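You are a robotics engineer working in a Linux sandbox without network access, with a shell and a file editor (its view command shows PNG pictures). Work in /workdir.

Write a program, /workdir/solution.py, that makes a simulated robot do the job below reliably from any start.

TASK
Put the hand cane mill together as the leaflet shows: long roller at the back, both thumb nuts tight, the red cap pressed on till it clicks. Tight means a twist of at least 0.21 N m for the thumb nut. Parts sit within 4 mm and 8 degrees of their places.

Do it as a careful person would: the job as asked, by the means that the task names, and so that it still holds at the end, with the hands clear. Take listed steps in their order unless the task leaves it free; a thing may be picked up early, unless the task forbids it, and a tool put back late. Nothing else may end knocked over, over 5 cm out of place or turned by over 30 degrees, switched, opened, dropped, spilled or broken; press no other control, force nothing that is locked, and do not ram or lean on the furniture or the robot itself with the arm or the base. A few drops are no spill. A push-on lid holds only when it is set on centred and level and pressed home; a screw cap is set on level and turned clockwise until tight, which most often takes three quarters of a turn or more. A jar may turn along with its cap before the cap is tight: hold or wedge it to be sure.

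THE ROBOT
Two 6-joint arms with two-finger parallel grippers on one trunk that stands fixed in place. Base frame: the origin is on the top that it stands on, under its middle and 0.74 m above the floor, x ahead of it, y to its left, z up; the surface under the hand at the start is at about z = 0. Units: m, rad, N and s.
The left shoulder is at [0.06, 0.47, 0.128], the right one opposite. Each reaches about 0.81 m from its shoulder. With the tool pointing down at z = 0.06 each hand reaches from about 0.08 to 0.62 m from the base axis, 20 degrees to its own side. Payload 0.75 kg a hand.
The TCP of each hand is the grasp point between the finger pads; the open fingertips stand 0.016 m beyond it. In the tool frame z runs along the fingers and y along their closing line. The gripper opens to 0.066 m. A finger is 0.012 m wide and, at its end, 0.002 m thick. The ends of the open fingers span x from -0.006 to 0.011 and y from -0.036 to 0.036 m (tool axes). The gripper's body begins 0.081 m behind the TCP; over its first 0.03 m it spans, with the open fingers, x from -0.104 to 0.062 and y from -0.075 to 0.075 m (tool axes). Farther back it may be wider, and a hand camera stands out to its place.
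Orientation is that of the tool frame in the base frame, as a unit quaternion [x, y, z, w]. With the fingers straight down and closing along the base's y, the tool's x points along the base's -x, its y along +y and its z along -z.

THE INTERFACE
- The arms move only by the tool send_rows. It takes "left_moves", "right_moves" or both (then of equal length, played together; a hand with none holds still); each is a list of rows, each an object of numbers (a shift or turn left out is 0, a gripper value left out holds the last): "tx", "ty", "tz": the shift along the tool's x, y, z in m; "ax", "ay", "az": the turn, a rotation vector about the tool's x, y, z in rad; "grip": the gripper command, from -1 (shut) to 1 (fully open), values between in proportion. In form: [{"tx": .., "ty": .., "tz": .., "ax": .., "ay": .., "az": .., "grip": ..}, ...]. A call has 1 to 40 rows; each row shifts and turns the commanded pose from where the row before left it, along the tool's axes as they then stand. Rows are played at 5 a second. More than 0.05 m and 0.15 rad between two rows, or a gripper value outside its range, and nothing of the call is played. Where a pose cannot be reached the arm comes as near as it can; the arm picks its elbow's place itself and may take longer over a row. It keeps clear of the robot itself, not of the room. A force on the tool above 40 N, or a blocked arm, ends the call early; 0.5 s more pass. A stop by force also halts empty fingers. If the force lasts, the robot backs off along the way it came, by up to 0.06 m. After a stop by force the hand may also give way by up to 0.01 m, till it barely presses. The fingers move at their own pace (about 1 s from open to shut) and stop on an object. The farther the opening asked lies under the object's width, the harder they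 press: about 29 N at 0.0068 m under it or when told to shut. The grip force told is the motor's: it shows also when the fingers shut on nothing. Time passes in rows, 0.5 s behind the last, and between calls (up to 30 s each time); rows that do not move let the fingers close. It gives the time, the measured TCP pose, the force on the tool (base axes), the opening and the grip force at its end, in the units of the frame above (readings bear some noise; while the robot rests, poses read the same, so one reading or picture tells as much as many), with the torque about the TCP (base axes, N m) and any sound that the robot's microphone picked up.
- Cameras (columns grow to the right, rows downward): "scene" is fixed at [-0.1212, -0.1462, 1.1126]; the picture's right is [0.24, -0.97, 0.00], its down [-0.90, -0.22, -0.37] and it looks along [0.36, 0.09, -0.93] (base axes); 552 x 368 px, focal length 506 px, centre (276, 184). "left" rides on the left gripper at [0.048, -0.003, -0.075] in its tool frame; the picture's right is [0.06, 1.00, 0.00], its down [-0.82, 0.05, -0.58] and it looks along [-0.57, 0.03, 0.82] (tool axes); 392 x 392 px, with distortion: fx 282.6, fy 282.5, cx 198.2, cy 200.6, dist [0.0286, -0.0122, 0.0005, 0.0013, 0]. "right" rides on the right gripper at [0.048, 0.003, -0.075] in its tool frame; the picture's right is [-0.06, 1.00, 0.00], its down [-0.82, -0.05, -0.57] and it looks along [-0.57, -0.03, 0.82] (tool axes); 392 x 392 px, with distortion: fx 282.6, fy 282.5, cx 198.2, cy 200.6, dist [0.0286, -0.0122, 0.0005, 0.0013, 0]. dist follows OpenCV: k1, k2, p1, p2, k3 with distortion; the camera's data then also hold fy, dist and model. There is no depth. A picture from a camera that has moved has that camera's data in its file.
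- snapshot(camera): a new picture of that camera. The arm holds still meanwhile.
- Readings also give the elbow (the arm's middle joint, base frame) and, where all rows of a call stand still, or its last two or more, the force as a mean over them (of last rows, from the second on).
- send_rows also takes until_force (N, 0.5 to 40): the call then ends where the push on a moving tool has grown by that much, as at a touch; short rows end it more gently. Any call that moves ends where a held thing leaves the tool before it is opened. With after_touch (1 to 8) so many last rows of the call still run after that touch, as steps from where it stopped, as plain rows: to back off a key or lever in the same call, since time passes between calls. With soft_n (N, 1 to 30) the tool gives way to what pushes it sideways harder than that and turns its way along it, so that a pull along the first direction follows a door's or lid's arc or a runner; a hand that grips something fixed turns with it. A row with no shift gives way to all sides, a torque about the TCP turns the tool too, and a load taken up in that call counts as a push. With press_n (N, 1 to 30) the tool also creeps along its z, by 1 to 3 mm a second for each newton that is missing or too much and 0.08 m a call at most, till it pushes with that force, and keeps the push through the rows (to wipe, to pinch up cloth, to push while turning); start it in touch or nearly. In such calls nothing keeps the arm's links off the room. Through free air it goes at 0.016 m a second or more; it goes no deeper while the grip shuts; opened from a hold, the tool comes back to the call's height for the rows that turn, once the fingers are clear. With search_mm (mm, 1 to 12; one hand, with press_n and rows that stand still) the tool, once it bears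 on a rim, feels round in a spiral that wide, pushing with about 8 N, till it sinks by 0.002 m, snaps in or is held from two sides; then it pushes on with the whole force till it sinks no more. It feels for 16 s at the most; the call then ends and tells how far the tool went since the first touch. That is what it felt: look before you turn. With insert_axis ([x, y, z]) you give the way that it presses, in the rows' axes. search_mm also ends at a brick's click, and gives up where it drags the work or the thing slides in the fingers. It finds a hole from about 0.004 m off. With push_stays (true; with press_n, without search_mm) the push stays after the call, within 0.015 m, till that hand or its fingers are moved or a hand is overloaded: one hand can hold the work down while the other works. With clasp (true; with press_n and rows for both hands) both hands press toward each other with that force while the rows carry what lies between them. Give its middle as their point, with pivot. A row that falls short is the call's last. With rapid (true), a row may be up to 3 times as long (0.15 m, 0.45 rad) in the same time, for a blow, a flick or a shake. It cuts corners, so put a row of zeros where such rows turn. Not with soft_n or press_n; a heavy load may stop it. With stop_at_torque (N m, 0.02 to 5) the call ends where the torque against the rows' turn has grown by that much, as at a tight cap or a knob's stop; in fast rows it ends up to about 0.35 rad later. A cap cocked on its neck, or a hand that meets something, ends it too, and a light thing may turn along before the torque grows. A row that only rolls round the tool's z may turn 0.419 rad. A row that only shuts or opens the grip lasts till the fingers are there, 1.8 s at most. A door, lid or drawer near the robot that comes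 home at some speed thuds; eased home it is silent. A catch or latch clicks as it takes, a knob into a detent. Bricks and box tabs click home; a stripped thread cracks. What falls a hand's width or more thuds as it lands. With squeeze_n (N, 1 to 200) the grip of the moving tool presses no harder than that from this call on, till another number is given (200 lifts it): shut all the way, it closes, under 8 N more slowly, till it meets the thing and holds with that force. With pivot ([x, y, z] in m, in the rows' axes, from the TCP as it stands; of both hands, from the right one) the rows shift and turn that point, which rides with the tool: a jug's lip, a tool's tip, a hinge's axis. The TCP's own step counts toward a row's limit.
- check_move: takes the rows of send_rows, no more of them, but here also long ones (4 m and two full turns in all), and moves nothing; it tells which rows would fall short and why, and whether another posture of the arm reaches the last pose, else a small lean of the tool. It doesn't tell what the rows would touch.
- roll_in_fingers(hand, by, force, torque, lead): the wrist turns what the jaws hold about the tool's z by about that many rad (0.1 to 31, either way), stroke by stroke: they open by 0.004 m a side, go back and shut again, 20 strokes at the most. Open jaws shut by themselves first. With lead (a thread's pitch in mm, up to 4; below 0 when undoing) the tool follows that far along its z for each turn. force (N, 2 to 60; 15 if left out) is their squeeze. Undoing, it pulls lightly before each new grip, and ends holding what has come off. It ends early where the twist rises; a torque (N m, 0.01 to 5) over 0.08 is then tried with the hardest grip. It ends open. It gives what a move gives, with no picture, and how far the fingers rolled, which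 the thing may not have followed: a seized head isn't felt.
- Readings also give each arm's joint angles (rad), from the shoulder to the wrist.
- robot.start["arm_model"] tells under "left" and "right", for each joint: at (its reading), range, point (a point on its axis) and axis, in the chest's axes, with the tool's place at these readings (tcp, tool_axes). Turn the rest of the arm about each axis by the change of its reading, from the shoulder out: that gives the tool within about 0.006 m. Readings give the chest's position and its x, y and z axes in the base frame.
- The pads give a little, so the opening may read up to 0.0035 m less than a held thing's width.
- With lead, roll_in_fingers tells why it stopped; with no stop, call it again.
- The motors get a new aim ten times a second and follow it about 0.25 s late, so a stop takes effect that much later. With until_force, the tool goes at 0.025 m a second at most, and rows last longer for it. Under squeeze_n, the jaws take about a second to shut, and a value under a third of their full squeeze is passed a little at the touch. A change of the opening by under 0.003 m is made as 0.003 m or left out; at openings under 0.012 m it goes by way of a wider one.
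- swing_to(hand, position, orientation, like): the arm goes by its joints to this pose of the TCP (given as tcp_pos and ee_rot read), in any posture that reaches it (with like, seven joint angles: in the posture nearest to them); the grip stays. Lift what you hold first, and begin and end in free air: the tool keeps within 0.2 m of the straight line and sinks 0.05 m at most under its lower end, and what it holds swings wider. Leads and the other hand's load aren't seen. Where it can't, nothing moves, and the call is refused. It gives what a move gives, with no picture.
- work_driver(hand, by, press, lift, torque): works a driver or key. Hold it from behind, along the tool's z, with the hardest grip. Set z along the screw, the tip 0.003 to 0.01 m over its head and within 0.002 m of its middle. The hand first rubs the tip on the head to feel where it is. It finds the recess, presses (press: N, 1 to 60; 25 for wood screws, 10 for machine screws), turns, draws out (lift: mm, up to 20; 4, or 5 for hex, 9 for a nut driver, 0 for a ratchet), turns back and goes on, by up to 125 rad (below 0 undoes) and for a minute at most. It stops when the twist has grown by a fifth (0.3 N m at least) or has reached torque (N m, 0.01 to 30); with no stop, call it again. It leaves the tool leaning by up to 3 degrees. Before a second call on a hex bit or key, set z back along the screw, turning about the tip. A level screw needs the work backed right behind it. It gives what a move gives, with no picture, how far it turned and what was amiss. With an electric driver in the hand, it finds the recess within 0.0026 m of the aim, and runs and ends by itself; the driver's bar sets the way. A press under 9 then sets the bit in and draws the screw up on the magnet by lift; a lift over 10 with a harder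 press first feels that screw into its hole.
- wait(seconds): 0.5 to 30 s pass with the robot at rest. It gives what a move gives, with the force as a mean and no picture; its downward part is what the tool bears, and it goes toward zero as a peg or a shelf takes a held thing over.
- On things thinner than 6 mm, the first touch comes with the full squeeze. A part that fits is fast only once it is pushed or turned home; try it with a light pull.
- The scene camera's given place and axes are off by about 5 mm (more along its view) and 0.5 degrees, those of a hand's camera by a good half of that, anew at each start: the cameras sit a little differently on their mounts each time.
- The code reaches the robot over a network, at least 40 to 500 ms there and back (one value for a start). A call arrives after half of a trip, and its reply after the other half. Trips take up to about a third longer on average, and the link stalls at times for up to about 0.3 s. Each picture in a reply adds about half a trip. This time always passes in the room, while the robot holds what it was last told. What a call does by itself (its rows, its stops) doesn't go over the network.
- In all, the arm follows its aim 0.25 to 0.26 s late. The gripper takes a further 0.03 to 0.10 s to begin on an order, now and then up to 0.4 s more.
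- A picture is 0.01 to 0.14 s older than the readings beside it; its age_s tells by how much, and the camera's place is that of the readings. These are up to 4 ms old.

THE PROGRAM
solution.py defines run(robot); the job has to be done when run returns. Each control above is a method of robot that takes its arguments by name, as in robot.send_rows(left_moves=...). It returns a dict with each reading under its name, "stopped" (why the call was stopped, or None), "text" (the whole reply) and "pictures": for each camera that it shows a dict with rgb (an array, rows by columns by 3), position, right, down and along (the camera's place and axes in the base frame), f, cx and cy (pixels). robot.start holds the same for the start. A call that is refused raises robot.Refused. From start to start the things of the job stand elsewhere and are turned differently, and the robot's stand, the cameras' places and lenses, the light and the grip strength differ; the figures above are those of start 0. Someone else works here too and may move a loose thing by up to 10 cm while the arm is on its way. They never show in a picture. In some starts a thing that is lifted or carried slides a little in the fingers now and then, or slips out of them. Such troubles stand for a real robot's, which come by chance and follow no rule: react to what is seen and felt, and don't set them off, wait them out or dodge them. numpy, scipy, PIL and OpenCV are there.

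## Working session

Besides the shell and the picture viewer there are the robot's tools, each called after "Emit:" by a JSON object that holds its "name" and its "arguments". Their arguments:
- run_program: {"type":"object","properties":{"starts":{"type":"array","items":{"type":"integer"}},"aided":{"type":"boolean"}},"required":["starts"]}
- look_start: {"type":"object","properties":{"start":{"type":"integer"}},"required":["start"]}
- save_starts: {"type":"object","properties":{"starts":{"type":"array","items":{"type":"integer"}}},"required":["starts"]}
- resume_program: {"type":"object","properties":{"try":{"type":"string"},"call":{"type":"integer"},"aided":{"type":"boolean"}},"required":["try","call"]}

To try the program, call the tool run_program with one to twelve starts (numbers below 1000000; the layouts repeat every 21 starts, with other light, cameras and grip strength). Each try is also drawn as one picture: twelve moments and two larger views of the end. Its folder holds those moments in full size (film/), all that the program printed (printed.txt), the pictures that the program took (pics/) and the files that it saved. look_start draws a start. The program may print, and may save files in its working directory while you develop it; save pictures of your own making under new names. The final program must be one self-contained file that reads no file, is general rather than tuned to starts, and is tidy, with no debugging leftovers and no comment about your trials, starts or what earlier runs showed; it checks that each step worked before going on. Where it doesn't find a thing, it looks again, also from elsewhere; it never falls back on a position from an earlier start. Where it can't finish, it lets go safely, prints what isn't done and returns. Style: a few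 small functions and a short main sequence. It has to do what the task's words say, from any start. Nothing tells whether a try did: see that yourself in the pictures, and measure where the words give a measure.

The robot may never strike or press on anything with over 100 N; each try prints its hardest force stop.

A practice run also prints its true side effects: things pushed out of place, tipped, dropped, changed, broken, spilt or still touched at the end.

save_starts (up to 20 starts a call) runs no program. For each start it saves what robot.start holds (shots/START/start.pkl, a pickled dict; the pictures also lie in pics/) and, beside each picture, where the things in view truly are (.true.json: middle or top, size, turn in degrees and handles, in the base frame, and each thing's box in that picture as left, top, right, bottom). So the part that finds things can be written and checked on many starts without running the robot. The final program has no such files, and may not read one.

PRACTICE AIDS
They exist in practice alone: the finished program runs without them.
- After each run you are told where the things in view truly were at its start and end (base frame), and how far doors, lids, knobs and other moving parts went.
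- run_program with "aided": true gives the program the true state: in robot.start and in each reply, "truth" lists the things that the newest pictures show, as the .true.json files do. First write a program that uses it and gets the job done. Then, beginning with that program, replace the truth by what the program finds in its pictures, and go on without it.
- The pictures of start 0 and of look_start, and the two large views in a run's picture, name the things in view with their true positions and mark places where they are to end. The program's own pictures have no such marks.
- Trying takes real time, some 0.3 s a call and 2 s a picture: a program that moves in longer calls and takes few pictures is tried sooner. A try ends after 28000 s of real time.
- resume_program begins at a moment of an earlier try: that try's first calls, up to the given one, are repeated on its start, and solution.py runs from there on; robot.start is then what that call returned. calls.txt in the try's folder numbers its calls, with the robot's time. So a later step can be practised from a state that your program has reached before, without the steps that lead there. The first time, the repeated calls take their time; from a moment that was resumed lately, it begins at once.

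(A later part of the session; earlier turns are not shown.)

```bash
cd /workdir; cat src/k_job.py
```

```text
# ---------------------------------------------------------------- putting parts on

THREAD_PITCH = 1.25
FREE_RUN = 28
TIGHT = 0.36
JOURNALS = 10.6
ROCKS = [(0, 0), (-3, 1), (-3, -1), (3, 1), (3, -1), (0, 1.5), (0, -1.5)]


def leave(bench, arm, place, proud=0):
    """Lets the load go, and checks that it sits in its place, or at most so much over it."""
    thing = let_go(arm)
    view = arm.look()
    check_mill(bench, arm, view, 10)
    seat = above(bench.foot.pose @ place, proud / 2)
    found = refit(view, thing.shape, seat, 8, (1.5, 1.5, 2 + proud / 2, .02, .02, .06), bench.standing(thing))
    thing.pose, miss = found.pose, gap(seat, found.pose)
    log('RESULT', thing.name, round(found.quality, 2), miss / UNITS, tr(thing.name))
    if found.quality < 0.25 or norm(miss[:3]) > 3.5 + proud / 2 or norm(miss[3:5]) > (5 + proud) * DEG:
        raise Trouble('the %s does not sit in its place' % thing.name)
    return thing


def slip_on(bench, arm, place, ledges):
    insert(bench, arm, place, ledges)
    return leave(bench, arm, place)


def rock_on(bench, arm, place, ledges):
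    """Lowers the plate over the studs; where it catches on the three journals, tilts it to meet them one by one."""
    insert(bench, arm, place, ledges, depth=JOURNALS + 5)
    for roll, pitch in ROCKS * 3:
        at, seat = astray(arm, bench.foot.pose @ place), bench.foot.pose @ place @ frame(turn=(roll * DEG, pitch * DEG, 0))
        if at[2] < 4:
            return leave(bench, arm, place)
        log('ROCK', roll, pitch, tr('short roller'), tr('long roller'))
        arm.move(frame((*at[:2], JOURNALS + 6)) @ seat @ inv(arm.grasp), 2, free=False)
        lower(arm, seat, [JOURNALS, JOURNALS - 2], 4)
        watch(bench, arm, place)
    raise Trouble('the plate does not go down')


def wrist_range(bench, arm):
    """The wrist's angles between which the hand can roll where it is."""
    obstacles = bench.obstacles(arm)

    def free(angle):
        angles = np.r_[arm.joints[:5], angle]
        return clearance(arm.bodies(angles)[:1], obstacles) > 3 and arm.base_room(arm.forward(angles)) > 0

    return [[arm.angles[5], *itertools.takewhile(free, np.linspace(arm.angles[5], end, 30))][-1] for end in (-2.75, 2.75)]


def grip_anew(arm, angle, sink):
    """Lets the nut go, rolls back to a wrist angle, and holds it again, lightly."""
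    arm.grip(opening(arm.held, 9))
    arm.send([arm.aim @ frame((0, 0, sink))])
    arm.roll(angle - arm.angles[5], 0.41)
    arm.grip(opening(arm.held, -4))


def tighten(arm):
    """Turns on in small steps till the twist is well over what is asked for; False if it stays low."""
    arm.grip(0)
    twists = []
    while len(twists) < 14 and max(twists, default=0) < TIGHT:
        arm.roll(0.05, 0.1)
        twists.append(arm.twist)
    log('TIGHTEN', np.array(twists))
    return np.median(twists[-3:]) > TIGHT - 0.08


def screw_on(bench, arm, place, ledges):
    """Sets a nut on its stud, runs it down in strokes of the wrist, slowly toward the end, and tightens it."""
    insert(bench, arm, place, ledges, depth=11.5)
    (first, last), turned = wrist_range(bench, arm), 0
    log('RANGE', first, last)
    arm.rezero()
    arm.send([arm.aim @ frame((0, 0, 3))])
    while turned < 2 * FREE_RUN and last - first > 1:
        fast, before = turned < FREE_RUN - 1, arm.angles[5]
        free = arm.roll(min(last - before, FREE_RUN - turned if fast else np.inf), 0.41 if fast else 0.1, stop_at_torque=0.15)
        stroke = arm.angles[5] - before
        turned += stroke
        log('  stroke', round(turned, 1), free, arm.twist, arm.force, tr('nut'))
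        if free or last - arm.angles[5] < 0.7:
            grip_anew(arm, first, stroke * THREAD_PITCH / (2 * np.pi))
        if not free and tighten(arm):
            if turned < FREE_RUN / 2:
                print('A nut is tight before it is down on the plate.')
            return let_go(arm)
    raise Trouble('the nut does not get tight')


def plan_press(bench, thing, top):
    """The handiest arm and tool pose for putting the ends of the shut fingers on a point of a thing."""
    obstacles = bench.standing(thing) + FIXTURES
    poses = [frame(top) @ tool_axes(heading * DEG, lean) @ frame((-3.2 - 4 * np.sign(lean), 0, -FINGER[0][4]))
             for heading in range(0, 360, 15) for lean in LEANS]
    return min(itertools.product(bench.arms, poses), key=lambda pair: effort(pair[0], [pair[1]], 22, 0, obstacles))


def press_on(bench, arm, place, ledges):
    """Sets the cap on its pin, and presses on it with shut fingers till it clicks."""
    clicks = sum(arm.clicks for arm in bench.arms)
    insert(bench, arm, place, ledges, depth=8.5)
    cap = leave(bench, arm, place, proud=6)
    arm, pose = plan_press(bench, cap, apply(bench.foot.pose @ place, (0, 0, cap.shape.height + 2)))
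    touch = inv(bench.foot.pose) @ pose
    bench.park(bench.other(arm))
    arm.grip(0)
    bench.travel(arm, above(pose, 20))
    for newtons in (18, 24, 28, 30):
        check_mill(bench, arm, arm.look(), 20)
        arm.move(above(bench.foot.pose @ touch, 9), 4)
        arm.move(bench.foot.pose @ touch, 2, free=False)
        arm.press(newtons)
        arm.move(above(arm.pose, 22), 4, free=False)
        log('  cap', tr('cap'))
        if sum(arm.clicks for arm in bench.arms) > clicks:
            return cap
    raise Trouble('the cap does not click')


# ---------------------------------------------------------------- the job

# Where a kind of part goes on the foot, the heights over that at which it may catch, its turns, and how it is put on.
Step = namedtuple('Step', 'name spots height ledges turns put', defaults=(None, slip_on))
STEPS = [Step('cup', [CUP_SEAT], 16, [14]),
         Step('bush', BEARINGS, 16.5, [13.5]),
         Step('short roller', BEARINGS[1:], 21, [57.4, 18], range(15, 360, 30)),
         Step('long roller', BEARINGS[:1], 21, [57.4, 18], range(0, 360, 90)),
         Step('spacer', STUDS, 30, [91]),
         Step('plate', [(0, PLATE_Y)], 99, [62, 50.5, 26, 22], [0], rock_on),
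         Step('nut', STUDS, 107, [14], put=screw_on),
         Step('drive gear', BEARINGS[:1], 109.7, [51.3, 39.8], range(0, 360, 90)),
         Step('gear', BEARINGS[1:], 109.7, [15.3], range(15, 360, 30)),
         Step('crank', BEARINGS[:1], 133.7, [27.3, 15.8], [0]),
         Step('cap', BEARINGS[:1], 150, [12.5], put=press_on)]


def fitted_at(bench, names, place):
    """The part with one of the names that has been put on the foot over or under a place, if any."""
    return next((thing for thing in bench.things if thing.fitted and thing.name in names
                 and norm((inv(bench.foot.pose) @ thing.pose - place)[:2, 3]) < 10), None)


def empty_places(bench, step):
    places = [frame((*spot, step.height)) for spot in step.spots]
    return [place for place in places if not fitted_at(bench, [step.name], place)]


def seats_for(bench, step, thing):
    """The poses that a thing may take on the mill; a gear's square hole has to match its roller's square."""
    for place in empty_places(bench, step):
        base = bench.foot.pose @ place
        for seat in [base @ spin(turn * DEG) for turn in step.turns] if step.turns else upright(thing, base):
            if step.name != 'gear' or abs(wrap(yaw_of(inv(fitted_at(bench, ROLLERS, place).pose) @ seat), np.pi / 2)) < 15 * DEG:
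                yield seat


def outlook(bench, arm, goal):
    """The pose, level with a goal and as near to it as can be, from which the mill shows well past the load."""
    back, mill, obstacles = unit(goal[:3, 0] * [1, 1, 0]), bench.mill(), bench.obstacles(arm)

    def merit(pose):
        if pose is not goal and not (arm.reaches(pose, 0.03) and clearance(arm.bodies(arm.solve(pose)), obstacles) > 8):
            return -np.inf
        view = arm.view(bench.robot.start['pictures'][arm.side], pose)
        return min(250, len(view.edges(mill, bench.foot.pose, [(arm.held.shape, pose @ arm.grasp)])[0])) - norm(pose - goal)

    shifts = [*np.outer((-70, -40, 40, 70, 100, 130), back), *np.outer((-70, -45, 45, 70), np.cross(back, (0, 0, 1)))]
    return max([goal] + [frame(shift) @ goal for shift in shifts], key=merit)


def carry_over(bench, arm, place, rise):
    """Brings the load over its place, by way of a pose from which the mill shows if it doesn't from there."""
    goal = above(bench.foot.pose @ place, rise) @ inv(arm.grasp)
    stop = outlook(bench, arm, goal)
    if stop is not goal:
        log('OUTLOOK', (stop - goal)[:2, 3])
        bench.travel(arm, stop)
        watch(bench, arm, place, 20)
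    bench.travel(arm, above(bench.foot.pose @ place, rise) @ inv(arm.grasp))
    watch(bench, arm, place, 20)


def fit_part(bench, step):
    """Puts one part of a step on the mill; one that is on the foot but not in its place comes first."""
    things = bench.loose(step.name)
    amiss = [thing for thing in things if bench.foot.shape.distance(apply(inv(bench.foot.pose), [thing.middle]) * [1, 1, 0])[0] < 5]
    plan = fetch(bench, amiss or things, Goal(partial(seats_for, bench, step), step.ledges[0] + 15, step.put is screw_on))
    arm, place = plan.arm, inv(bench.foot.pose) @ plan.seat
    carry_over(bench, arm, place, step.ledges[0] + 12)
    thing = step.put(bench, arm, place, step.ledges)
    thing.pose, thing.fitted = bench.foot.pose @ place, True


def recover(bench):
    """Finds what has been lost, and empties the hands."""
    for arm in bench.arms:
        if arm.held:
            arm.grip(0)
        if arm.held and not arm.holding:
            arm.held.pose, arm.held.lost = frame(arm.load[:3, 3] * [1, 1, 0]), True
            arm.held = None
            bench.lift(arm, 165)
            arm.grip(OPEN)
    for thing in [thing for thing in bench.things if thing.lost]:
        look_again(bench, thing)
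    for arm in bench.arms:
        if arm.held:
            put_aside(bench, arm)


def carry_out(bench, step):
    """Puts all parts of a step on the mill, starting afresh after trouble."""
    for _ in range(len(step.spots) + 7):
        try:
            recover(bench)
            log('=====', step.name, checkpoint(bench))
            fit_part(bench, step)
        except (Trouble, bench.robot.Refused) as trouble:
            print('Trouble with the %s: %s.' % (step.name, trouble))
            log('TROUBLE', trouble)
        if not empty_places(bench, step):
            return
    raise Lost('the %s is not in its place' % step.name)


def release(arm):
    """Lowers the load till it stands on whatever is under it, and lets it go."""
    seat = resting(arm.held.shape, arm.load, apply(arm.load, arm.held.shape.core) * [1, 1, 0])
    with suppress(Trouble):
        lower(arm, seat, [], np.inf)
    let_go(arm)


def withdraw(bench):
    """Sets down what a hand still holds, and takes both hands clear."""
    for arm in bench.arms:
        for action in (partial(put_aside, bench), release):
            with suppress(Trouble, bench.robot.Refused):
                if arm.held:
                    action(arm)
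    for arm in bench.arms:
        with suppress(Trouble, bench.robot.Refused):
            bench.park(arm)


def run(robot):
    bench, steps = Bench(robot), list(STEPS)
    try:
        explore(bench)
        while steps:
            carry_out(bench, steps[0])
            steps.pop(0)
        print('The mill is put together.')
    except (Lost, Trouble, robot.Refused) as trouble:
        print('Stopped: %s. Not done: %s.' % (trouble, ', '.join(step.name for step in steps)))
    withdraw(bench)
```

```bash
cd /workdir; cat src/a_geometry.py src/c_parts.py src/f_bench.py
```

```text
"""Puts the hand cane mill together. Lengths are in mm, angles in rad, poses are 4 x 4 matrices."""
import copy
import itertools
from collections import namedtuple
from contextlib import contextmanager, suppress
from functools import cached_property, lru_cache, partial

import cv2
import numpy as np
from scipy.optimize import least_squares, linear_sum_assignment
from scipy.spatial import ConvexHull
from scipy.spatial.transform import Rotation

DEG = np.pi / 180
inv, norm = np.linalg.inv, np.linalg.norm


class Trouble(Exception):
    """A step did not go as planned."""


class Lost(Exception):
    """The job can't be finished."""


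# ---------------------------------------------------------------- poses

def frame(shift=(0, 0, 0), turn=(0, 0, 0)):
    pose = np.eye(4)
    pose[:3, :3] = cv2.Rodrigues(np.array(turn, float))[0]
    pose[:3, 3] = shift
    return pose


def spin(angle, at=(0, 0, 0)):
    return frame(at, (0, 0, angle))


def turns(pose, step, end=360):
    return [pose @ spin(angle * DEG) for angle in np.arange(0, end, step)]


def above(pose, height):
    return frame((0, 0, height)) @ pose


def apply(pose, points):
    return np.asarray(points) @ pose[:3, :3].T + pose[:3, 3]


def nudge(step):
    return frame(step[:3], step[3:])


def gap(a, b):
    """The shift and turn, in a's axes, that lead from pose a to pose b."""
    step = inv(a) @ b
    return np.r_[step[:3, 3], Rotation.from_matrix(step[:3, :3]).as_rotvec()]


def wrap(angle, period=2 * np.pi):
    return (angle + period / 2) % period - period / 2


def yaw_of(pose):
    return np.arctan2(pose[1, 0] - pose[0, 1], pose[0, 0] + pose[1, 1])


def tilt_of(pose):
    return np.arccos(np.clip(pose[2, 2], -1, 1))


def length(vectors):
    return np.sqrt(np.einsum('...i,...i', vectors, vectors))


def unit(vectors):
    return vectors / (length(vectors)[..., None] + 1e-12)


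def tool_axes(heading, lean):
    """Fingers down, leaning toward the heading, closing across it; the camera is on the rear side."""
    return spin(heading) @ frame(turn=(0, np.pi - lean, 0))


# ---------------------------------------------------------------- the mill's parts

FLOOR = 30
BEARINGS = [(0, 22.6), (-39.85, -0.45), (39.85, -0.45)]
STUDS = [(-105.3, 11.25), (105.3, 11.25)]
CUP_SEAT = (0, -33)
PLATE_Y = 11.4


def roller(top, *extra):
    return Shape(rod((6.5, 0), (7.5, 1), (7.5, 17)), rod((21.3, 17), (22, 17.7), (22, 73.7), (21.3, 74.4)),
                 rod((7.5, 74.4), (7.5, 88.6)), Solid(np.r_[square(9.9, 88.6), square(9.9, top - 1), square(8, top)]), *extra,
                 marks=[(circle(21.3, 74.4), ANY), (circle(21.3, 17), ANY)])


def gear(top):
    flank = [(18, 2.7), (20.5, 2.6), (23, 2.1), (25.9, 0.8)]
    tooth = [(r, -w, 11.8) for r, w in flank] + [(r, w, 11.8) for r, w in flank[::-1]]
    teeth = np.vstack([apply(spin(k * 30 * DEG), tooth) for k in range(12)])
    blades = [box((18, 25.5), (-0.8, 0.8), (0, 11.8), UNSEEN).moved(spin(k * 30 * DEG)) for k in range(12)]
    return Shape(rod((18, 0), (18, 11.8), cue=UNSEEN), rod((13, 11.8), (13, top)), *blades,
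                 marks=[(teeth, ANY), (square(10.5, top), DARK)], under=[(teeth * [1, 1, 0], ANY), (square(10.5, 0), DARK)])


SHAPES = {
    'foot': Shape(box((-134.9, 134.9), (-60.9, 60.9), (3.6, FLOOR), UNSEEN),
                  *[box((-134.9, 134.9), (y * 56.2, y * 60.9), (FLOOR, 35), UNSEEN) for y in (-1, 1)],
                  *[box((x * 130.2, x * 134.9), (-60.9, 60.9), (FLOOR, 35), UNSEEN) for x in (-1, 1)],
                  *[rod((3.9, FLOOR), (3.9, 120), (2.9, 121), at=stud) for stud in STUDS],
                  skins=[box((-134.9, 134.9), (-60.9, 60.9), (3.6, 35), GREEN)],
                  marks=[(circle(11.3, FLOOR, *at), DARK) for at in BEARINGS]
                  + [(circle(17.2, FLOOR, *CUP_SEAT), DARK)]),
    'bush': Shape(rod((10.2, 0), (11, .8), (11, 13.5), cue=BRASS), rod((16, 13.5), (16, 21.9), (15.4, 22.5), cue=BRASS),
                  marks=[(circle(9.2, 22.5), ANY), (circle(15.7, 22.3), ANY)], under=[(circle(8, 0), ANY)]),
    'cup': Shape(rod((14, 0), (16, 2), (16, 29.3), (15.3, 30)), marks=[(circle(12.9, 30), DARK)]),
    'short roller': roller(104),
    'long roller': roller(128.5, rod((3.4, 128.5), (3.4, 137.7), (1.8, 140))),
    'spacer': Shape(rod((11, 0), (11, 69)), marks=[(circle(11, 69), LIGHT), (circle(5, 69), DARK)],
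                    under=[(circle(11, 0), ANY), (circle(5, 0), DARK)]),
    'plate': Shape(box((-123, 123), (-27, 27), (0, 8), GREEN),
                   marks=[(circle(8.1, 8, x, y - PLATE_Y), ANY) for x, y in BEARINGS]
                   + [(circle(4.5, 8, x, y - PLATE_Y), ANY) for x, y in STUDS]),
    'nut': Shape(rod((11, 0), (11, 6), cue=DARK), rod((15.9, 6), (15.9, 16), cue=DARK),
                 marks=[(circle(4, 16), DARK), (circle(15.8, 16), DARK)], under=[(circle(4, 0), DARK)]),
    'gear': gear(15),
    'drive gear': gear(24),
    'crank': Shape(rod((14, 0), (14, 16), cue=GREEN), box((-7.5, 7.5), (0, 86), (0, 6.5), GREEN),
                   rod((7.3, 6.5), (10.8, 14), (10.8, 58), (7.9, 63), at=(0, 76.5), cue=BRASS),
                   marks=[(square(10.4, 16), DARK)]),
    'cap': Shape(rod((10, 0), (10, 14), (7.5, 17), cue=RED), under=[(circle(3.6, 0), DARK)]),
    'rack': Shape(box((-118, 118), (-29, 29), (0, 19), BRASS), marks=[(circle(8.6, 19, x), DARK) for x in (-82, 0, 82)]),
    'plate rest': Shape(box((-95, 95), (-38, 38), (0, 8))),
    'leaflet': Shape(Solid([(x, y, z) for x, z in ((0, 0), (140, 275), (170, 0)) for y in (-210, 210)], UNSEEN),
                     marks=[(np.array([(-1, 210, 0), (-1, -210, 0), (139, -210, 275), (139, 210, 275)]), ANY)]),
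    'wall': Shape(box((0, 100), (-800, 800), (0, 600))),
    'unexplored': Shape(box((-100, 800), (-800, 800), (0, 135)), box((540, 800), (-800, 800), (135, 600))),
}

# How a part is held: its width there, how far down the fingertips go, the hand's headings, and whether on flats.
Hold = namedtuple('Hold', 'width tips headings flats', defaults=(range(0, 360, 15), False))
HOLDS = {'cup': Hold(32, 19), 'bush': Hold(32, 16), 'spacer': Hold(22, 48), 'nut': Hold(32, 6), 'cap': Hold(20, 4),
         'short roller': Hold(10, 90, (0, 180, 90, 270), True), 'long roller': Hold(10, 108, (0, 180, 90, 270), True),
         'plate': Hold(54, 1, (0, 180), True), 'gear': Hold(52, 2.5, range(0, 360, 30)), 'drive gear': Hold(26, 14.5),
         'crank': Hold(28, 8, (0, 180, 15, 195, -15, 165, 30, 210, -30, 150))}
UPTURNED_HOLDS = {'cup': Hold(32, 19), 'bush': Hold(32, 1.5), 'nut': Hold(32, 2), 'cap': Hold(20, 6),
                  'gear': Hold(52, 5, range(0, 360, 30)), 'drive gear': Hold(52, 14, range(0, 360, 30))}
ROLLERS = 'short roller', 'long roller'

# How a thing is found: how many there are, its tint, the height that it stands at, and its turns in degrees.
Kind = namedtuple('Kind', 'count tint height turns')
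ROUND, ANY_TURN = [0], np.arange(0, 360, 7.5)
KINDS = {'leaflet': Kind(1, ANY, 0, range(-30, 31, 4)), 'foot': Kind(1, GREEN, 0, ANY_TURN),
         'plate': Kind(1, GREEN, 14, ANY_TURN), 'rack': Kind(1, BRASS, 0, ANY_TURN[:24]),
         'crank': Kind(1, GREEN, 0, ANY_TURN), 'drive gear': Kind(1, BRASS, 0, [0, 10, 20]),
         'bush': Kind(3, BRASS, 0, ROUND), 'cap': Kind(1, RED, 0, ROUND), 'nut': Kind(2, ANY, 0, ROUND),
         'gear': Kind(2, ANY, 0, [0, 10, 20]), 'cup': Kind(1, ANY, 0, ROUND), 'spacer': Kind(2, ANY, 0, ROUND),
         'long roller': Kind(1, ANY, 0, ROUND), 'short roller': Kind(2, ANY, 0, ROUND)}
MAY_LIE = {'spacer'}, {*ROLLERS}
RACK_FLOOR = 7

# The tilts, in degrees, at which a thing may come to rest after a fall, and the heights of the mill's flat tops.
FALLEN = {**dict.fromkeys(UPTURNED_HOLDS, (0, 90, 180)), **dict.fromkeys(('spacer', *ROLLERS), (0, 90)),
          'bush': (0, 69, 90, 180), 'crank': (0, 90, -90)}
DECKS = FLOOR, 107

# A roller's flutes help to tell it from other things, though not to fix its place.
FLUTES = [(np.array([point, point + [0, 0, 45]]), ANY) for point in circle(22.1, 23, sides=8)]
LOOKS = SHAPES | {name: Shape(*SHAPES[name].solids, marks=SHAPES[name].marks + FLUTES) for name in ROLLERS}


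# ---------------------------------------------------------------- the bench: what stands where, and moving over it

FIXTURES = [(Shape(rod((60, 0), (60, 75)), rod((35, 75), (35, 600))), frame()),
            *[(Shape(rod((105, 0), (105, 12)), rod((70, 12), (70, 150))), frame((60, y, 0))) for y in (-470, 470)]]


class Thing:
    def __init__(self, name, pose, lost=False):
        self.name, self.pose, self.lost = name, pose, lost
        self.known = self.fitted = False

    @property
    def shape(self):
        return SHAPES[self.name]

    @property
    def middle(self):
        return apply(self.pose, self.shape.core)

    @property
    def top(self):
        return apply(self.pose, self.shape.points)[:, 2].max()

    @property
    def bottom(self):
        return apply(self.pose, self.shape.points)[:, 2].min()

    @property
    def lying(self):
        return 1 < tilt_of(self.pose) < 2.3

    @property
    def swings(self):
        """Whether the thing is heavy enough to swing upright when it is lifted by its top end."""
        return self.lying and self.name in ROLLERS

    @property
    def upturned(self):
        return tilt_of(self.pose) >= 2.3 and self.name in UPTURNED_HOLDS

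    @property
    def hold(self):
        return (UPTURNED_HOLDS if self.upturned else HOLDS)[self.name]

    def give_up(self):
        """Notes that the thing must be looked for again, and ends what is being done."""
        self.lost = True
        raise Trouble('the %s is not where it should be' % self.name)


class Bench:
    def __init__(self, robot):
        self.robot = robot
        self.arms = [Arm(robot, 'left'), Arm(robot, 'right')]
        self.things = []

    @property
    def foot(self):
        for thing in self.things:
            if thing.name == 'foot':
                return thing
        raise Trouble('the foot does not show')

    def other(self, arm):
        return self.arms[arm is self.arms[0]]

    def nearest(self, point):
        return min(self.arms, key=lambda arm: norm(arm.shoulder - point))

    def loose(self, name=None):
        """The parts, or those of one name, that are not yet on the mill."""
        return [thing for thing in self.things if thing.name in HOLDS and not thing.fitted and name in (None, thing.name)]

    def missing(self, name):
        return KINDS[name].count - sum(thing.name == name for thing in self.things)

    def standing(self, *omit):
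        """All things that no hand holds, as (shape, pose)."""
        omit += tuple(arm.held for arm in self.arms)
        return [(thing.shape, thing.pose) for thing in self.things if thing not in omit]

    def obstacles(self, arm, *omit):
        other = self.other(arm)
        return self.standing(*omit) + FIXTURES + other.bodies(other.joints)

    def room(self, arm, path, obstacles):
        """The least clearance on the way from where the arm is through a list of joint angles."""
        least = 30
        for a, b in zip([arm.joints, *path], path):
            for angles in np.linspace(a, b, int(abs(b - a) @ [30, 30, 20, 10, 10, 5]) + 2)[1:]:
                least = min(least, clearance(arm.bodies(angles), obstacles), arm.base_room(arm.forward(angles)) + 20)
        return least

    def routes(self, arm, goal):
        """Ways to a pose: straight there, over the tallest of the loose things, or in a bow round the robot's trunk."""
        start, end, lowest = arm.pose, arm.solve(goal), 0
        if norm((goal - start)[:2, 3]) < 100:
            yield [end]
        else:
            lowest = start[2, 3] - arm.lowest + 15 + max((thing.top for thing in self.loose() if thing is not arm.held), default=0)
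        heights, ahead = sorted({max(z, lowest) for z in (130, 190, 250, 320, 400)}), frame((130, 0, 0))
        for tucked, z in itertools.product((None, 300), heights):
            yield [raised(arm, start, z), raised(arm, start, z, tucked), raised(arm, goal, z, tucked), raised(arm, goal, z), end]
        for z, low in itertools.product(heights, (190, 130, 0)):
            yield [raised(arm, start, low), raised(arm, ahead @ start, z), raised(arm, ahead @ goal, z), raised(arm, goal, low), end]

    def travel(self, arm, goal):
        """Takes the tool to a pose in free air, over whatever is in the way."""
        if not arm.reaches(goal):
            raise Trouble('a pose is out of reach')
        obstacles = self.obstacles(arm)
        needed = min(20, *(clearance(arm.bodies(angles), obstacles) - 2 for angles in (arm.joints, arm.solve(goal))))
        for route in self.routes(arm, goal):
            if self.room(arm, route, obstacles) >= needed:
                return arm.follow(route, 25 if arm.held else 35)
        raise Trouble('no free way for the %s arm' % arm.side)

    def lift(self, arm, z):
        """Raises a hand till it and its load are above a height."""
        if arm.lowest < z - 5:
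            arm.follow([raised(arm, arm.pose, arm.pose[2, 3] + rise) for rise in np.linspace(0, z - arm.lowest, 6)[1:]], 15, False)

    def park(self, arm):
        side = np.sign(arm.shoulder[1])
        rest = frame((270, 540 * side, 310)) @ tool_axes(0.3 * side, 0)
        if norm(gap(arm.pose, rest)[:3]) > 30:
            self.travel(arm, rest)

    def mill(self, *omit):
        """The foot and what has been put on it, as one shape."""
        return merged([(thing.shape, inv(self.foot.pose) @ thing.pose) for thing in self.things
                       if (thing.fitted or thing is self.foot) and thing not in omit])

    def move_mill(self, pose):
        shift = pose @ inv(self.foot.pose)
        for thing in self.things:
            if thing.fitted or thing is self.foot:
                thing.pose = shift @ thing.pose


def raised(arm, pose, z, radius=None):
    """Joint angles that hold the tool at height z or more over a pose, drawn in to a radius or as its reach asks."""
    pose, outward = above(pose, max(0, z - pose[2, 3])), (pose[:3, 3] - arm.shoulder) * [1, 1, 0]
    for pull in np.arange(max(0, norm(outward) - (radius or np.inf)), 400, 15):
        if arm.reaches(frame(-pull * unit(outward)) @ pose):
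            return arm.solve(frame(-pull * unit(outward)) @ pose)
    return arm.solve(frame(arm.shoulder + [0, 0, z - 128] + 300 * unit(outward)) @ tool_axes(bearing(arm, pose[:3, 3]), 0.3))


def bearing(arm, point):
    return np.arctan2(point[1] - arm.shoulder[1], point[0] - arm.shoulder[0])


def viewpoint(arm, target, distance, heading, slant):
    """The tool pose from which the hand's camera sees the target in the middle, looking slant off the vertical."""
    pose = tool_axes(heading, slant - 35 * DEG)
    camera = pose @ arm.mount
    return frame(target - distance * camera[:3, 2] - camera[:3, 3]) @ pose


def viewpoints(bench, arm, target, distances):
    """Free poses for looking at a point, the handiest first."""
    for aside, distance, slant in itertools.product((0, -.6, .6, -1.3, 1.3), distances, (.45, .2, .75, .95)):
        goal = viewpoint(arm, np.array(target), distance, bearing(arm, target) + aside, slant)
        if arm.reaches(goal, 0.03) and clearance(arm.bodies(arm.solve(goal)), bench.obstacles(arm)) > 25:
            yield goal


def varied(arm, goals, count):
    """Those of the goals whose joint angles are as unlike each other as can be."""
    goals = list(goals)
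    angles, chosen = np.reshape([arm.solve(goal) for goal in goals], (-1, 6)) * [2, 1, 1, 1, 1, .3], [0][:len(goals)]
    while len(chosen) < min(count, len(goals)):
        chosen.append(norm(angles[:, None] - angles[chosen], axis=2).min(1).argmax())
    return [goals[i] for i in sorted(chosen, key=lambda i: angles[i, 5])]


def tour(bench, arm, goals):
    """Pictures from those of the poses that the arm can get to."""
    bench.park(bench.other(arm))
    views = []
    for goal in goals:
        with suppress(Trouble):
            bench.travel(arm, goal)
            views.append(arm.look())
    return views
```

```bash
cd /workdir; cat src/g_finding.py src/h_explore.py
```

```text
# ---------------------------------------------------------------- finding things in pictures

TABLE = (-40, -740), (700, 740)
FAR_SIDE = (520, -400), (690, 400)
Candidate = namedtuple('Candidate', 'score thing')


def resting_poses(name, tilt, floor):
    """The ways in which a thing may rest on a floor, tilted by so many degrees, with its core over the origin."""
    angles = range(0, 180 if name == 'spacer' else 360, 15) if tilt % 180 else KINDS[name].turns
    return [resting(SHAPES[name], spin(angle * DEG) @ frame(turn=(0, tilt * DEG, 0)), (0, 0, floor)) for angle in angles]


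def levelled(shape, pose, rest):
    """A pose with the place and the turn of the first one, and the height and the lean of the second."""
    was, now = apply(rest, shape.core), apply(pose, shape.core)
    return spin(yaw_of(pose @ inv(rest)), (*now[:2], was[2])) @ frame(-was) @ rest


def racked(pose, screens):
    """The pose, raised to the floor of the rack's holes if it stands in the rack."""
    inside = any(shape is SHAPES['rack'] and shape.distance((inv(place) @ pose)[None, :3, 3])[0] < 1 for shape, place in screens)
    return above(pose, RACK_FLOOR * (inside and tilt_of(pose) < 1))


def distances(screens, points, limit):
    """How far each point is from the nearest of the screens, up to a limit."""
    least = np.full(len(points), float(limit))
    for shape, pose in screens:
        local = apply(inv(pose), points)
        near = length(local - shape.middle) < shape.radius + limit
        least[near] = np.minimum(least[near], shape.distance(local[near]))
    return least


def likely_spots(views, tint, floor, height, spacing, screens, area):
    """Places on a floor that known things don't take up and that show the given tint, if there is one, at a height."""
    spots = np.mgrid[area[0][0]:area[1][0]:spacing, area[0][1]:area[1][1]:spacing, height:height + 1].reshape(3, -1).T
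    if floor in DECKS:
        spots = spots[distances(screens, spots - [0, 0, height - floor], 3) < 3]
    if tint != ANY:
        votes = np.zeros(len(spots))
        for view in views:
            seen = view.frames(spots)
            x, y = view.pixels(spots[seen]).round().astype(int).T
            votes[seen] += np.where(view.tints[tint][y, x], 1, -0.5 * view.free[y, x])
        spots = spots[votes > 0]
    margin = 3 if floor in DECKS else 12
    return spots[distances(screens, spots, margin) >= margin] * [1, 1, 0]


def best_views(views, points, screens):
    """Those views that show most of the points from near by."""
    merits = [view.sees(points, screens).mean() / norm(view.camera[:3, 3] - points[0]) for view in views]
    return [views[i] for i in np.argsort(merits)[::-1][:5] if merits[i] > 0.4 * max(merits)]


def best_spot(views, shape, rest, spots, blur):
    """The score and the pose of the spot at which a shape that rests in a given way meets the most edges."""
    middle, scores, count = spots.mean(0), np.zeros(len(spots)), 10
    for view in views:
        points, _, normals, cues = view.outline(shape, frame(middle) @ rest, 5 * blur)
        scores += view.support(view.pixels(points + (spots - middle)[:, None]), normals, cues, blur).sum(1)
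        count += len(points)
    return scores.max() / np.sqrt(count), frame(spots[scores.argmax()]) @ rest


def rough_poses(views, name, tilt, floor, spacing, screens, area):
    """The most promising poses of a thing in an area, three at one place at the most."""
    shape, rests, scored, kept = SHAPES[name], resting_poses(name, tilt, floor), [], []
    core = apply(rests[0], shape.core)
    spots = likely_spots(views, KINDS[name].tint, floor, core[2], spacing, screens, area)
    patches = np.unique(spots // (22 * spacing), axis=0, return_inverse=True)[1].ravel()
    for here in (spots[patches == patch] for patch in set(patches)):
        near = best_views(views, here[::len(here) // 8 + 1] + core, ())
        scored += [best_spot(near, LOOKS[name], rest, here, min(2.8, 0.4 * spacing)) for rest in rests if near]
    for _, pose in sorted(scored, key=lambda entry: -entry[0]):
        rivals = [other for other in kept if norm(apply(other, shape.core) - apply(pose, shape.core)) < 25]
        if len(kept) < 16 and len(rivals) < 3 and all(abs(gap(pose, other)) @ [1, 1, 1, 20, 20, 20] > 9 for other in rivals):
            kept.append(pose)
    return kept


def evidence(views, shape, pose, screens):
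    """How far beyond chance the shape's outline meets edges in the views."""
    support = [view.support(*view.edges(shape, pose, screens, 6)[2:], 1.2) for view in views]
    return sum(map(np.sum, support)) / np.sqrt(10 + sum(map(len, support)))


def candidates(views, name, tilt, floor, screens, area=TABLE):
    """The places at which a thing that rests on a floor at a given tilt fits the views best."""
    shape, lying = SHAPES[name], tilt % 180
    spacing = max(5 if lying else 3, round(shape.radius / 21))
    for rest in rough_poses(views, name, tilt, floor, spacing, screens, area):
        rest, spot = racked(rest, screens), apply(rest, shape.core) * [1, 1, 0]
        near = best_views(views, apply(rest, shape.core) + circle(20, 0, sides=6), screens)
        if lying:
            spots = spot + np.mgrid[-8:9:2, -8:9:2, :1].reshape(3, -1).T
            rest = max((best_spot(near, shape, spin((end + turn) * DEG) @ frame(-spot) @ rest, spots, 1.2)
                        for end in (0, 180) for turn in (-8, -4, 0, 4, 8)), key=lambda entry: entry[0])[1]
        pose = fit(near, shape, rest, (2 * spacing, 2 * spacing, spacing / 3, .008, .008, .15), frame(apply(rest, shape.core)),
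                   spans=(3, 2) if lying else (min(8, spacing + 2), 4, 3, 2), screens=screens).pose
        yield Candidate(evidence(near, shape, pose, screens), Thing(name, levelled(shape, pose, rest)))


def assign(wanted, found):
    """The best candidate for each of the wanted names, no two at one place."""
    places = [[] for _ in wanted]
    for candidate in sorted(found, key=lambda candidate: -candidate.score):
        place = next((place for place in places if place and norm((place[0].thing.middle - candidate.thing.middle)[:2]) < 30), None)
        places.append([candidate]) if place is None else place.append(candidate)
    table = [[next((candidate for candidate in place if candidate.thing.name == name), Candidate(0, None)) for place in places]
             for name in wanted]
    scores = np.array([[candidate.score for candidate in row] for row in table])
    log('FOUND', *[(wanted[r], round(float(scores[r, c]), 1)) for r, c in zip(*linear_sum_assignment(scores, maximize=True))])
    return [table[row][column] for row, column in zip(*linear_sum_assignment(scores, maximize=True))]


def locate(bench, views, names, area=TABLE):
    """Adds the missing things of the given names to the bench, where they explain the views best."""
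    wanted = [name for name in names for _ in range(bench.missing(name))]
    if not wanted:
        return
    screens = [(thing.shape, thing.pose) for thing in bench.things if thing.name in KINDS] + FIXTURES
    found = [candidate for name in set(wanted) for candidate in candidates(views, name, 0, KINDS[name].height, screens, area)]
    weak = {name for name, candidate in zip(wanted, assign(wanted, found)) if candidate.score < 4.7}
    for family in MAY_LIE:
        for name in family & set(wanted) if family & weak else ():
            found += candidates([view.without(screens) for view in views], name, 90, 0, screens)
    bench.things += [candidate.thing for candidate in assign(wanted, found) if candidate.score > 2.7]


# ---------------------------------------------------------------- calibration

FOOT_POINTS = np.array([(x, y, FLOOR) for x in (-130, 0, 130) for y in (-58, 58)] + [(*stud, 120) for stud in STUDS])
READING_ERRORS = np.array([.04] * 6 + [2] * 3 + [.004] * 2)


def calibrate_camera(arm):
    """Finds where the camera sits on the hand, from the fingertips in its picture."""
    view = arm.look()
    view.screens = []
    tips = Shape(*fingers(arm.width, FINGER[:2]))
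    found = fit([view], tips, arm.pose, [3, 3, 4, .004, .004, .004], view.camera, spans=(30, 15, 6, 3, 2, 2))
    arm.mount = inv(found.pose) @ view.camera


def sightings(bench, views, things, span):
    """Where points of the things show: numbers of view and thing, the point on the thing, and its direction in the view."""
    for (v, view), (t, thing) in itertools.product(enumerate(views), enumerate(things)):
        whole = thing is bench.foot
        points = FOOT_POINTS if whole else thing.shape.core[None]
        points = points[view.frames(apply(thing.pose, points))]
        if len(points):
            screens = [(other.shape, other.pose) for other in things if other is not thing]
            found = fit([view], thing.shape, thing.pose, (15, 15, 15, .05, .05, .08) if whole else (15, 15, .1, .001, .001, .1),
                        start=slide(view, thing.shape, thing.pose, span, screens), screens=screens,
                        spans=(12, 8, 5, 3, 2, 2) if whole else (3, 2, 2))
            if found.quality > 0.5 and found.count > (150 if whole else 20):
                yield from ((v, t, point, unit(apply(inv(view.camera) @ found.pose, point))) for point in points)


def calibrate(bench, views, span):
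    """Corrects both arms' readings and the places of the things so that all views agree."""
    things = [thing for thing in bench.things if thing.name in ('foot', *HOLDS)]
    seen = list(sightings(bench, views, things, span))
    if len(seen) < 12:
        raise Trouble('the foot does not show well enough')
    which_view, which_thing, points, rays = map(np.array, zip(*seen))

    def unpack(values):
        errors = dict(zip(bench.arms, values[:22].reshape(2, -1) * READING_ERRORS))
        poses = [spin(turn / 20, thing.middle + [20 * x, 20 * y, 0]) @ frame(-thing.middle) @ thing.pose
                 for thing, (x, y, turn) in zip(things, values[22:].reshape(-1, 3))]
        return errors, np.array([view.arm.camera(view.angles, errors[view.arm]) for view in views]), np.array(poses)

    def misfit(values):
        _, cameras, poses = unpack(values)
        relative = inv(cameras)[which_view] @ poses[which_thing]
        expected = unit(np.einsum('nij,nj->ni', relative[:, :3, :3], points) + relative[:, :3, 3])
        return np.r_[(expected - rays)[:, :2].ravel() / 0.0015, values]

    errors, cameras, poses = unpack(least_squares(misfit, np.zeros(22 + 3 * len(things)), loss='soft_l1', ftol=1e-3).x)
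    for arm in bench.arms:
        arm.correct(errors[arm])
    for view, camera in zip(views, cameras):
        view.camera = camera
    for thing, pose in zip(things, poses):
        thing.pose = pose
    log('CAL', len(seen), [(arm.zero / DEG, arm.shift) for arm in bench.arms])


# ---------------------------------------------------------------- looking over the table

SURVEY = np.array([(220, 640, 0), (380, 620, 0), (300, 540, 0), (460, 460, 0), (400, 380, 0), (440, 280, 0), (300, 300, 0),
                   (360, 160, 0), (300, 0, 0), (140, 220, 0), (100, 140, 0)])
OFFSETS = (0, 0, 0), (70, 40, 0), (-60, -50, 0)
SQUARE_END = Shape(Solid(np.r_[square(9.9, 93), square(9.9, 104)]))
LONG_END = Shape(Solid(np.r_[square(9.9, 106), square(9.9, 128)]), rod((3.4, 128.5), (3.4, 137.7), (1.8, 140)))


@contextmanager
def keeping_high(bench):
    """Keeps the hands above anything that may stand on the table."""
    for arm in bench.arms:
        bench.lift(arm, 165)
    slab = Thing('unexplored', frame())
    bench.things.append(slab)
    try:
        yield
    finally:
        bench.things.remove(slab)


def overview(bench):
    for arm in bench.arms:
        bench.park(arm)
    picture = bench.robot.snapshot(camera='scene')['pictures']['scene']
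    return View(picture, camera_pose(picture), [body for arm in bench.arms for body in arm.bodies(arm.joints)])


def look_at(bench, arm, targets):
    return tour(bench, arm, [goal for target in targets for goal in itertools.islice(viewpoints(bench, arm, target, (330, 380)), 1)])


def survey(bench, arm, offset):
    return look_at(bench, arm, (SURVEY + offset) * [1, np.sign(arm.shoulder[1]), 1])


def look_round(bench, arm, target, distances, count):
    return tour(bench, arm, varied(arm, viewpoints(bench, arm, target, distances), count))


def tell_rollers(bench):
    """Looks closely at the rollers to tell which is the long one, and which way round those that lie are."""
    rollers, lengths = [thing for thing in bench.loose() if thing.name in ROLLERS], []
    for roller in rollers:
        ends = [roller.pose, end_for_end(roller.shape, roller.pose)][:1 + roller.lying]
        screens, scores = bench.standing(roller), np.zeros((len(ends), 2))
        for view in look_round(bench, bench.nearest(roller.middle), roller.middle + 20 * roller.pose[:3, 2], (190, 240, 290), 3):
            for row, end in zip(scores, ends):
                pose = refit(view, SHAPES['short roller'], end, 8, (3, 3, 1, .01, .01, .03), screens).pose
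                row += [max(evidence([view], shape, turned, screens) for turned in turns(pose, 22.5, 90))
                        for shape in (SQUARE_END, LONG_END)]
        best = (scores[:, 0] + scores[:, 1].clip(0)).argmax()
        log('ROLLER', roller.name, roller.middle, scores.ravel())
        roller.pose = ends[best]
        lengths.append(scores[best, 1])
    for k, roller in enumerate(rollers):
        roller.name = ROLLERS[int(k == np.argmax(lengths))]


def find_foot(bench, whole):
    """Finds the foot roughly: in the fixed camera's picture, or else in single pictures of the hands' cameras."""
    locate(bench, [whole], ['foot'])
    for offset in OFFSETS:
        if bench.missing('foot'):
            views = [view for arm in bench.arms for view in survey(bench, arm, offset)]
            found = [candidate for view in views for candidate in candidates([view], 'foot', 0, 0, FIXTURES) if candidate.score > 5]
            if found:
                bench.things.append(max(found, key=lambda candidate: candidate.score).thing)
                calibrate(bench, views, 55)


def look_ahead(bench, arm):
    """A picture of the table's far side."""
    target = np.r_[np.mean(FAR_SIDE, 0), 110]
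    return tour(bench, arm, [viewpoint(arm, target, 490, bearing(arm, target), 1.1)])


def explore(bench):
    """Calibrates the arms and their cameras, and finds everything on the table."""
    for arm in bench.arms:
        calibrate_camera(arm)
        arm.rezero()
    with keeping_high(bench):
        whole = overview(bench)
        find_foot(bench, whole)
        views = [view for arm in bench.arms for view in look_ahead(bench, arm)
                 + look_round(bench, arm, bench.foot.middle, (260, 310, 360, 420), 6) + survey(bench, arm, OFFSETS[0])]
        calibrate(bench, views, 40)
        locate(bench, [whole, *views], ['leaflet'], FAR_SIDE)
        bench.things += [Thing('wall', thing.pose @ frame((225, 0, 0))) for thing in bench.things if thing.name == 'leaflet']
        log('LEAFLET', [(thing.pose[:2, 3], yaw_of(thing.pose) / DEG) for thing in bench.things if thing.name == 'leaflet'])
        locate(bench, views, [name for name, kind in KINDS.items() if kind.tint != ANY])
        calibrate(bench, views, 14)
        locate(bench, views, KINDS)
        for offset in OFFSETS[1:]:
            if any(map(bench.missing, KINDS)):
                views += [view for arm in bench.arms for view in survey(bench, arm, offset)]
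                locate(bench, views, KINDS)
    tell_rollers(bench)
    bench.things += [Thing('plate rest', above(plate.pose, -plate.bottom)) for plate in bench.loose('plate')]
    bench.things += [Thing(name, frame((300, 0, 0)), lost=True) for name in HOLDS for _ in range(bench.missing(name))]


# ---------------------------------------------------------------- finding what has fallen or been moved

def attitudes(shape, pose):
    """Poses round the given one, and round that turned end for end, with the shape's core at the origin."""
    step = min(np.pi / 8, 9 / shape.radius)
    wobbles = [frame(turn=ring * step * np.array([np.cos(way), np.sin(way), 0])) for ring in range(5)
               for way in np.linspace(0, 2 * np.pi, round(2 * np.pi * np.sin(ring * step) / step) or 1, endpoint=False)]
    return [frame(-apply(end, shape.core)) @ end @ frame(shape.core) @ wobble @ frame(-shape.core)
            for end in (pose, end_for_end(shape, pose)) for wobble in wobbles]


def settle(views, shape, guess, screens):
    """The pose near a guess that fits close views best, however the shape lies."""
    spots, fits = apply(guess, shape.core) + np.mgrid[-12:13:3, -12:13:3, -15:10:4].reshape(3, -1).T, []
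    for _, pose in sorted((best_spot(views, shape, attitude, spots, 2.5) for attitude in attitudes(shape, guess)),
                          key=lambda entry: -entry[0])[:14]:
        pose = fit(views, shape, pose, (4, 4, 4, .2, .2, .2), frame(apply(pose, shape.core)), spans=(7, 5, 3, 3, 2), screens=screens).pose
        each = [fit([view], shape, pose, (1, 1, 1, .01, .01, .01), spans=(3, 2), screens=screens) for view in views]
        count = sum(found.count for found in each)
        fits.append(Fit(pose, sum(found.quality * found.count for found in each) / (count + 20), count))
    return max(fits, key=lambda found: found.quality)


def examine(bench, thing, screens):
    """Looks at a thing from close by and from several sides to settle its pose. False if it isn't there."""
    views = look_round(bench, bench.nearest(thing.middle), thing.middle, (190, 240, 290), 4)
    if len(views) < 2:
        return False
    found = settle(views, thing.shape, thing.pose, screens)
    log('EXAMINE', thing.name, thing.middle, round(found.quality, 2), found.count, apply(found.pose, thing.shape.core), round(tilt_of(found.pose) / DEG))
    thing.pose = end_for_end(thing.shape, found.pose) if thing.name in ROLLERS and tilt_of(found.pose) > 2.3 else found.pose
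    if KINDS[thing.name].turns is ROUND:
        thing.pose = thing.pose @ spin(np.arctan2(-thing.pose[2, 1], -thing.pose[2, 0]))
    return found.quality > 0.45


def searches(bench, spot):
    """More and more pictures, with the area that they cover: first round a spot, then of the whole table."""
    with keeping_high(bench):
        views = look_at(bench, bench.nearest(spot), [spot, *spot + circle(75, 0, sides=4)])
    yield views, (spot - 150, spot + 150)
    for offset in OFFSETS:
        with keeping_high(bench):
            views += [view for arm in bench.arms for view in survey(bench, arm, offset)]
        yield views, TABLE


def look_again(bench, thing):
    """Finds a thing that isn't where it was, on the table or on the mill."""
    whole, tried = thing is bench.foot, []
    screens = [(other.shape, other.pose) for other in bench.things
               if other.name in KINDS and not (other.lost or whole and other.fitted)] + FIXTURES
    rests = list(itertools.product(FALLEN.get(thing.name, [0]), {0, KINDS[thing.name].height, *DECKS * (not whole)}))
    for views, area in searches(bench, thing.middle * [1, 1, 0]):
        found = [candidate for rest in rests for candidate in candidates(views, thing.name, *rest, screens, area)]
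        enough = len(tried) + 3
        for score, guess in sorted(found, key=lambda candidate: -candidate.score):
            if score > 2.7 and len(tried) < enough and all(norm(guess.middle - other) > 20 for other in tried):
                log('CANDIDATE', round(score, 1), guess.middle, round(tilt_of(guess.pose) / DEG))
                tried.append(guess.middle)
                if whole:
                    bench.move_mill(guess.pose)
                thing.pose = guess.pose
                if whole or examine(bench, thing, screens):
                    thing.lost = thing.known = False
                    return
    raise Lost('the %s does not show anywhere' % thing.name)
```

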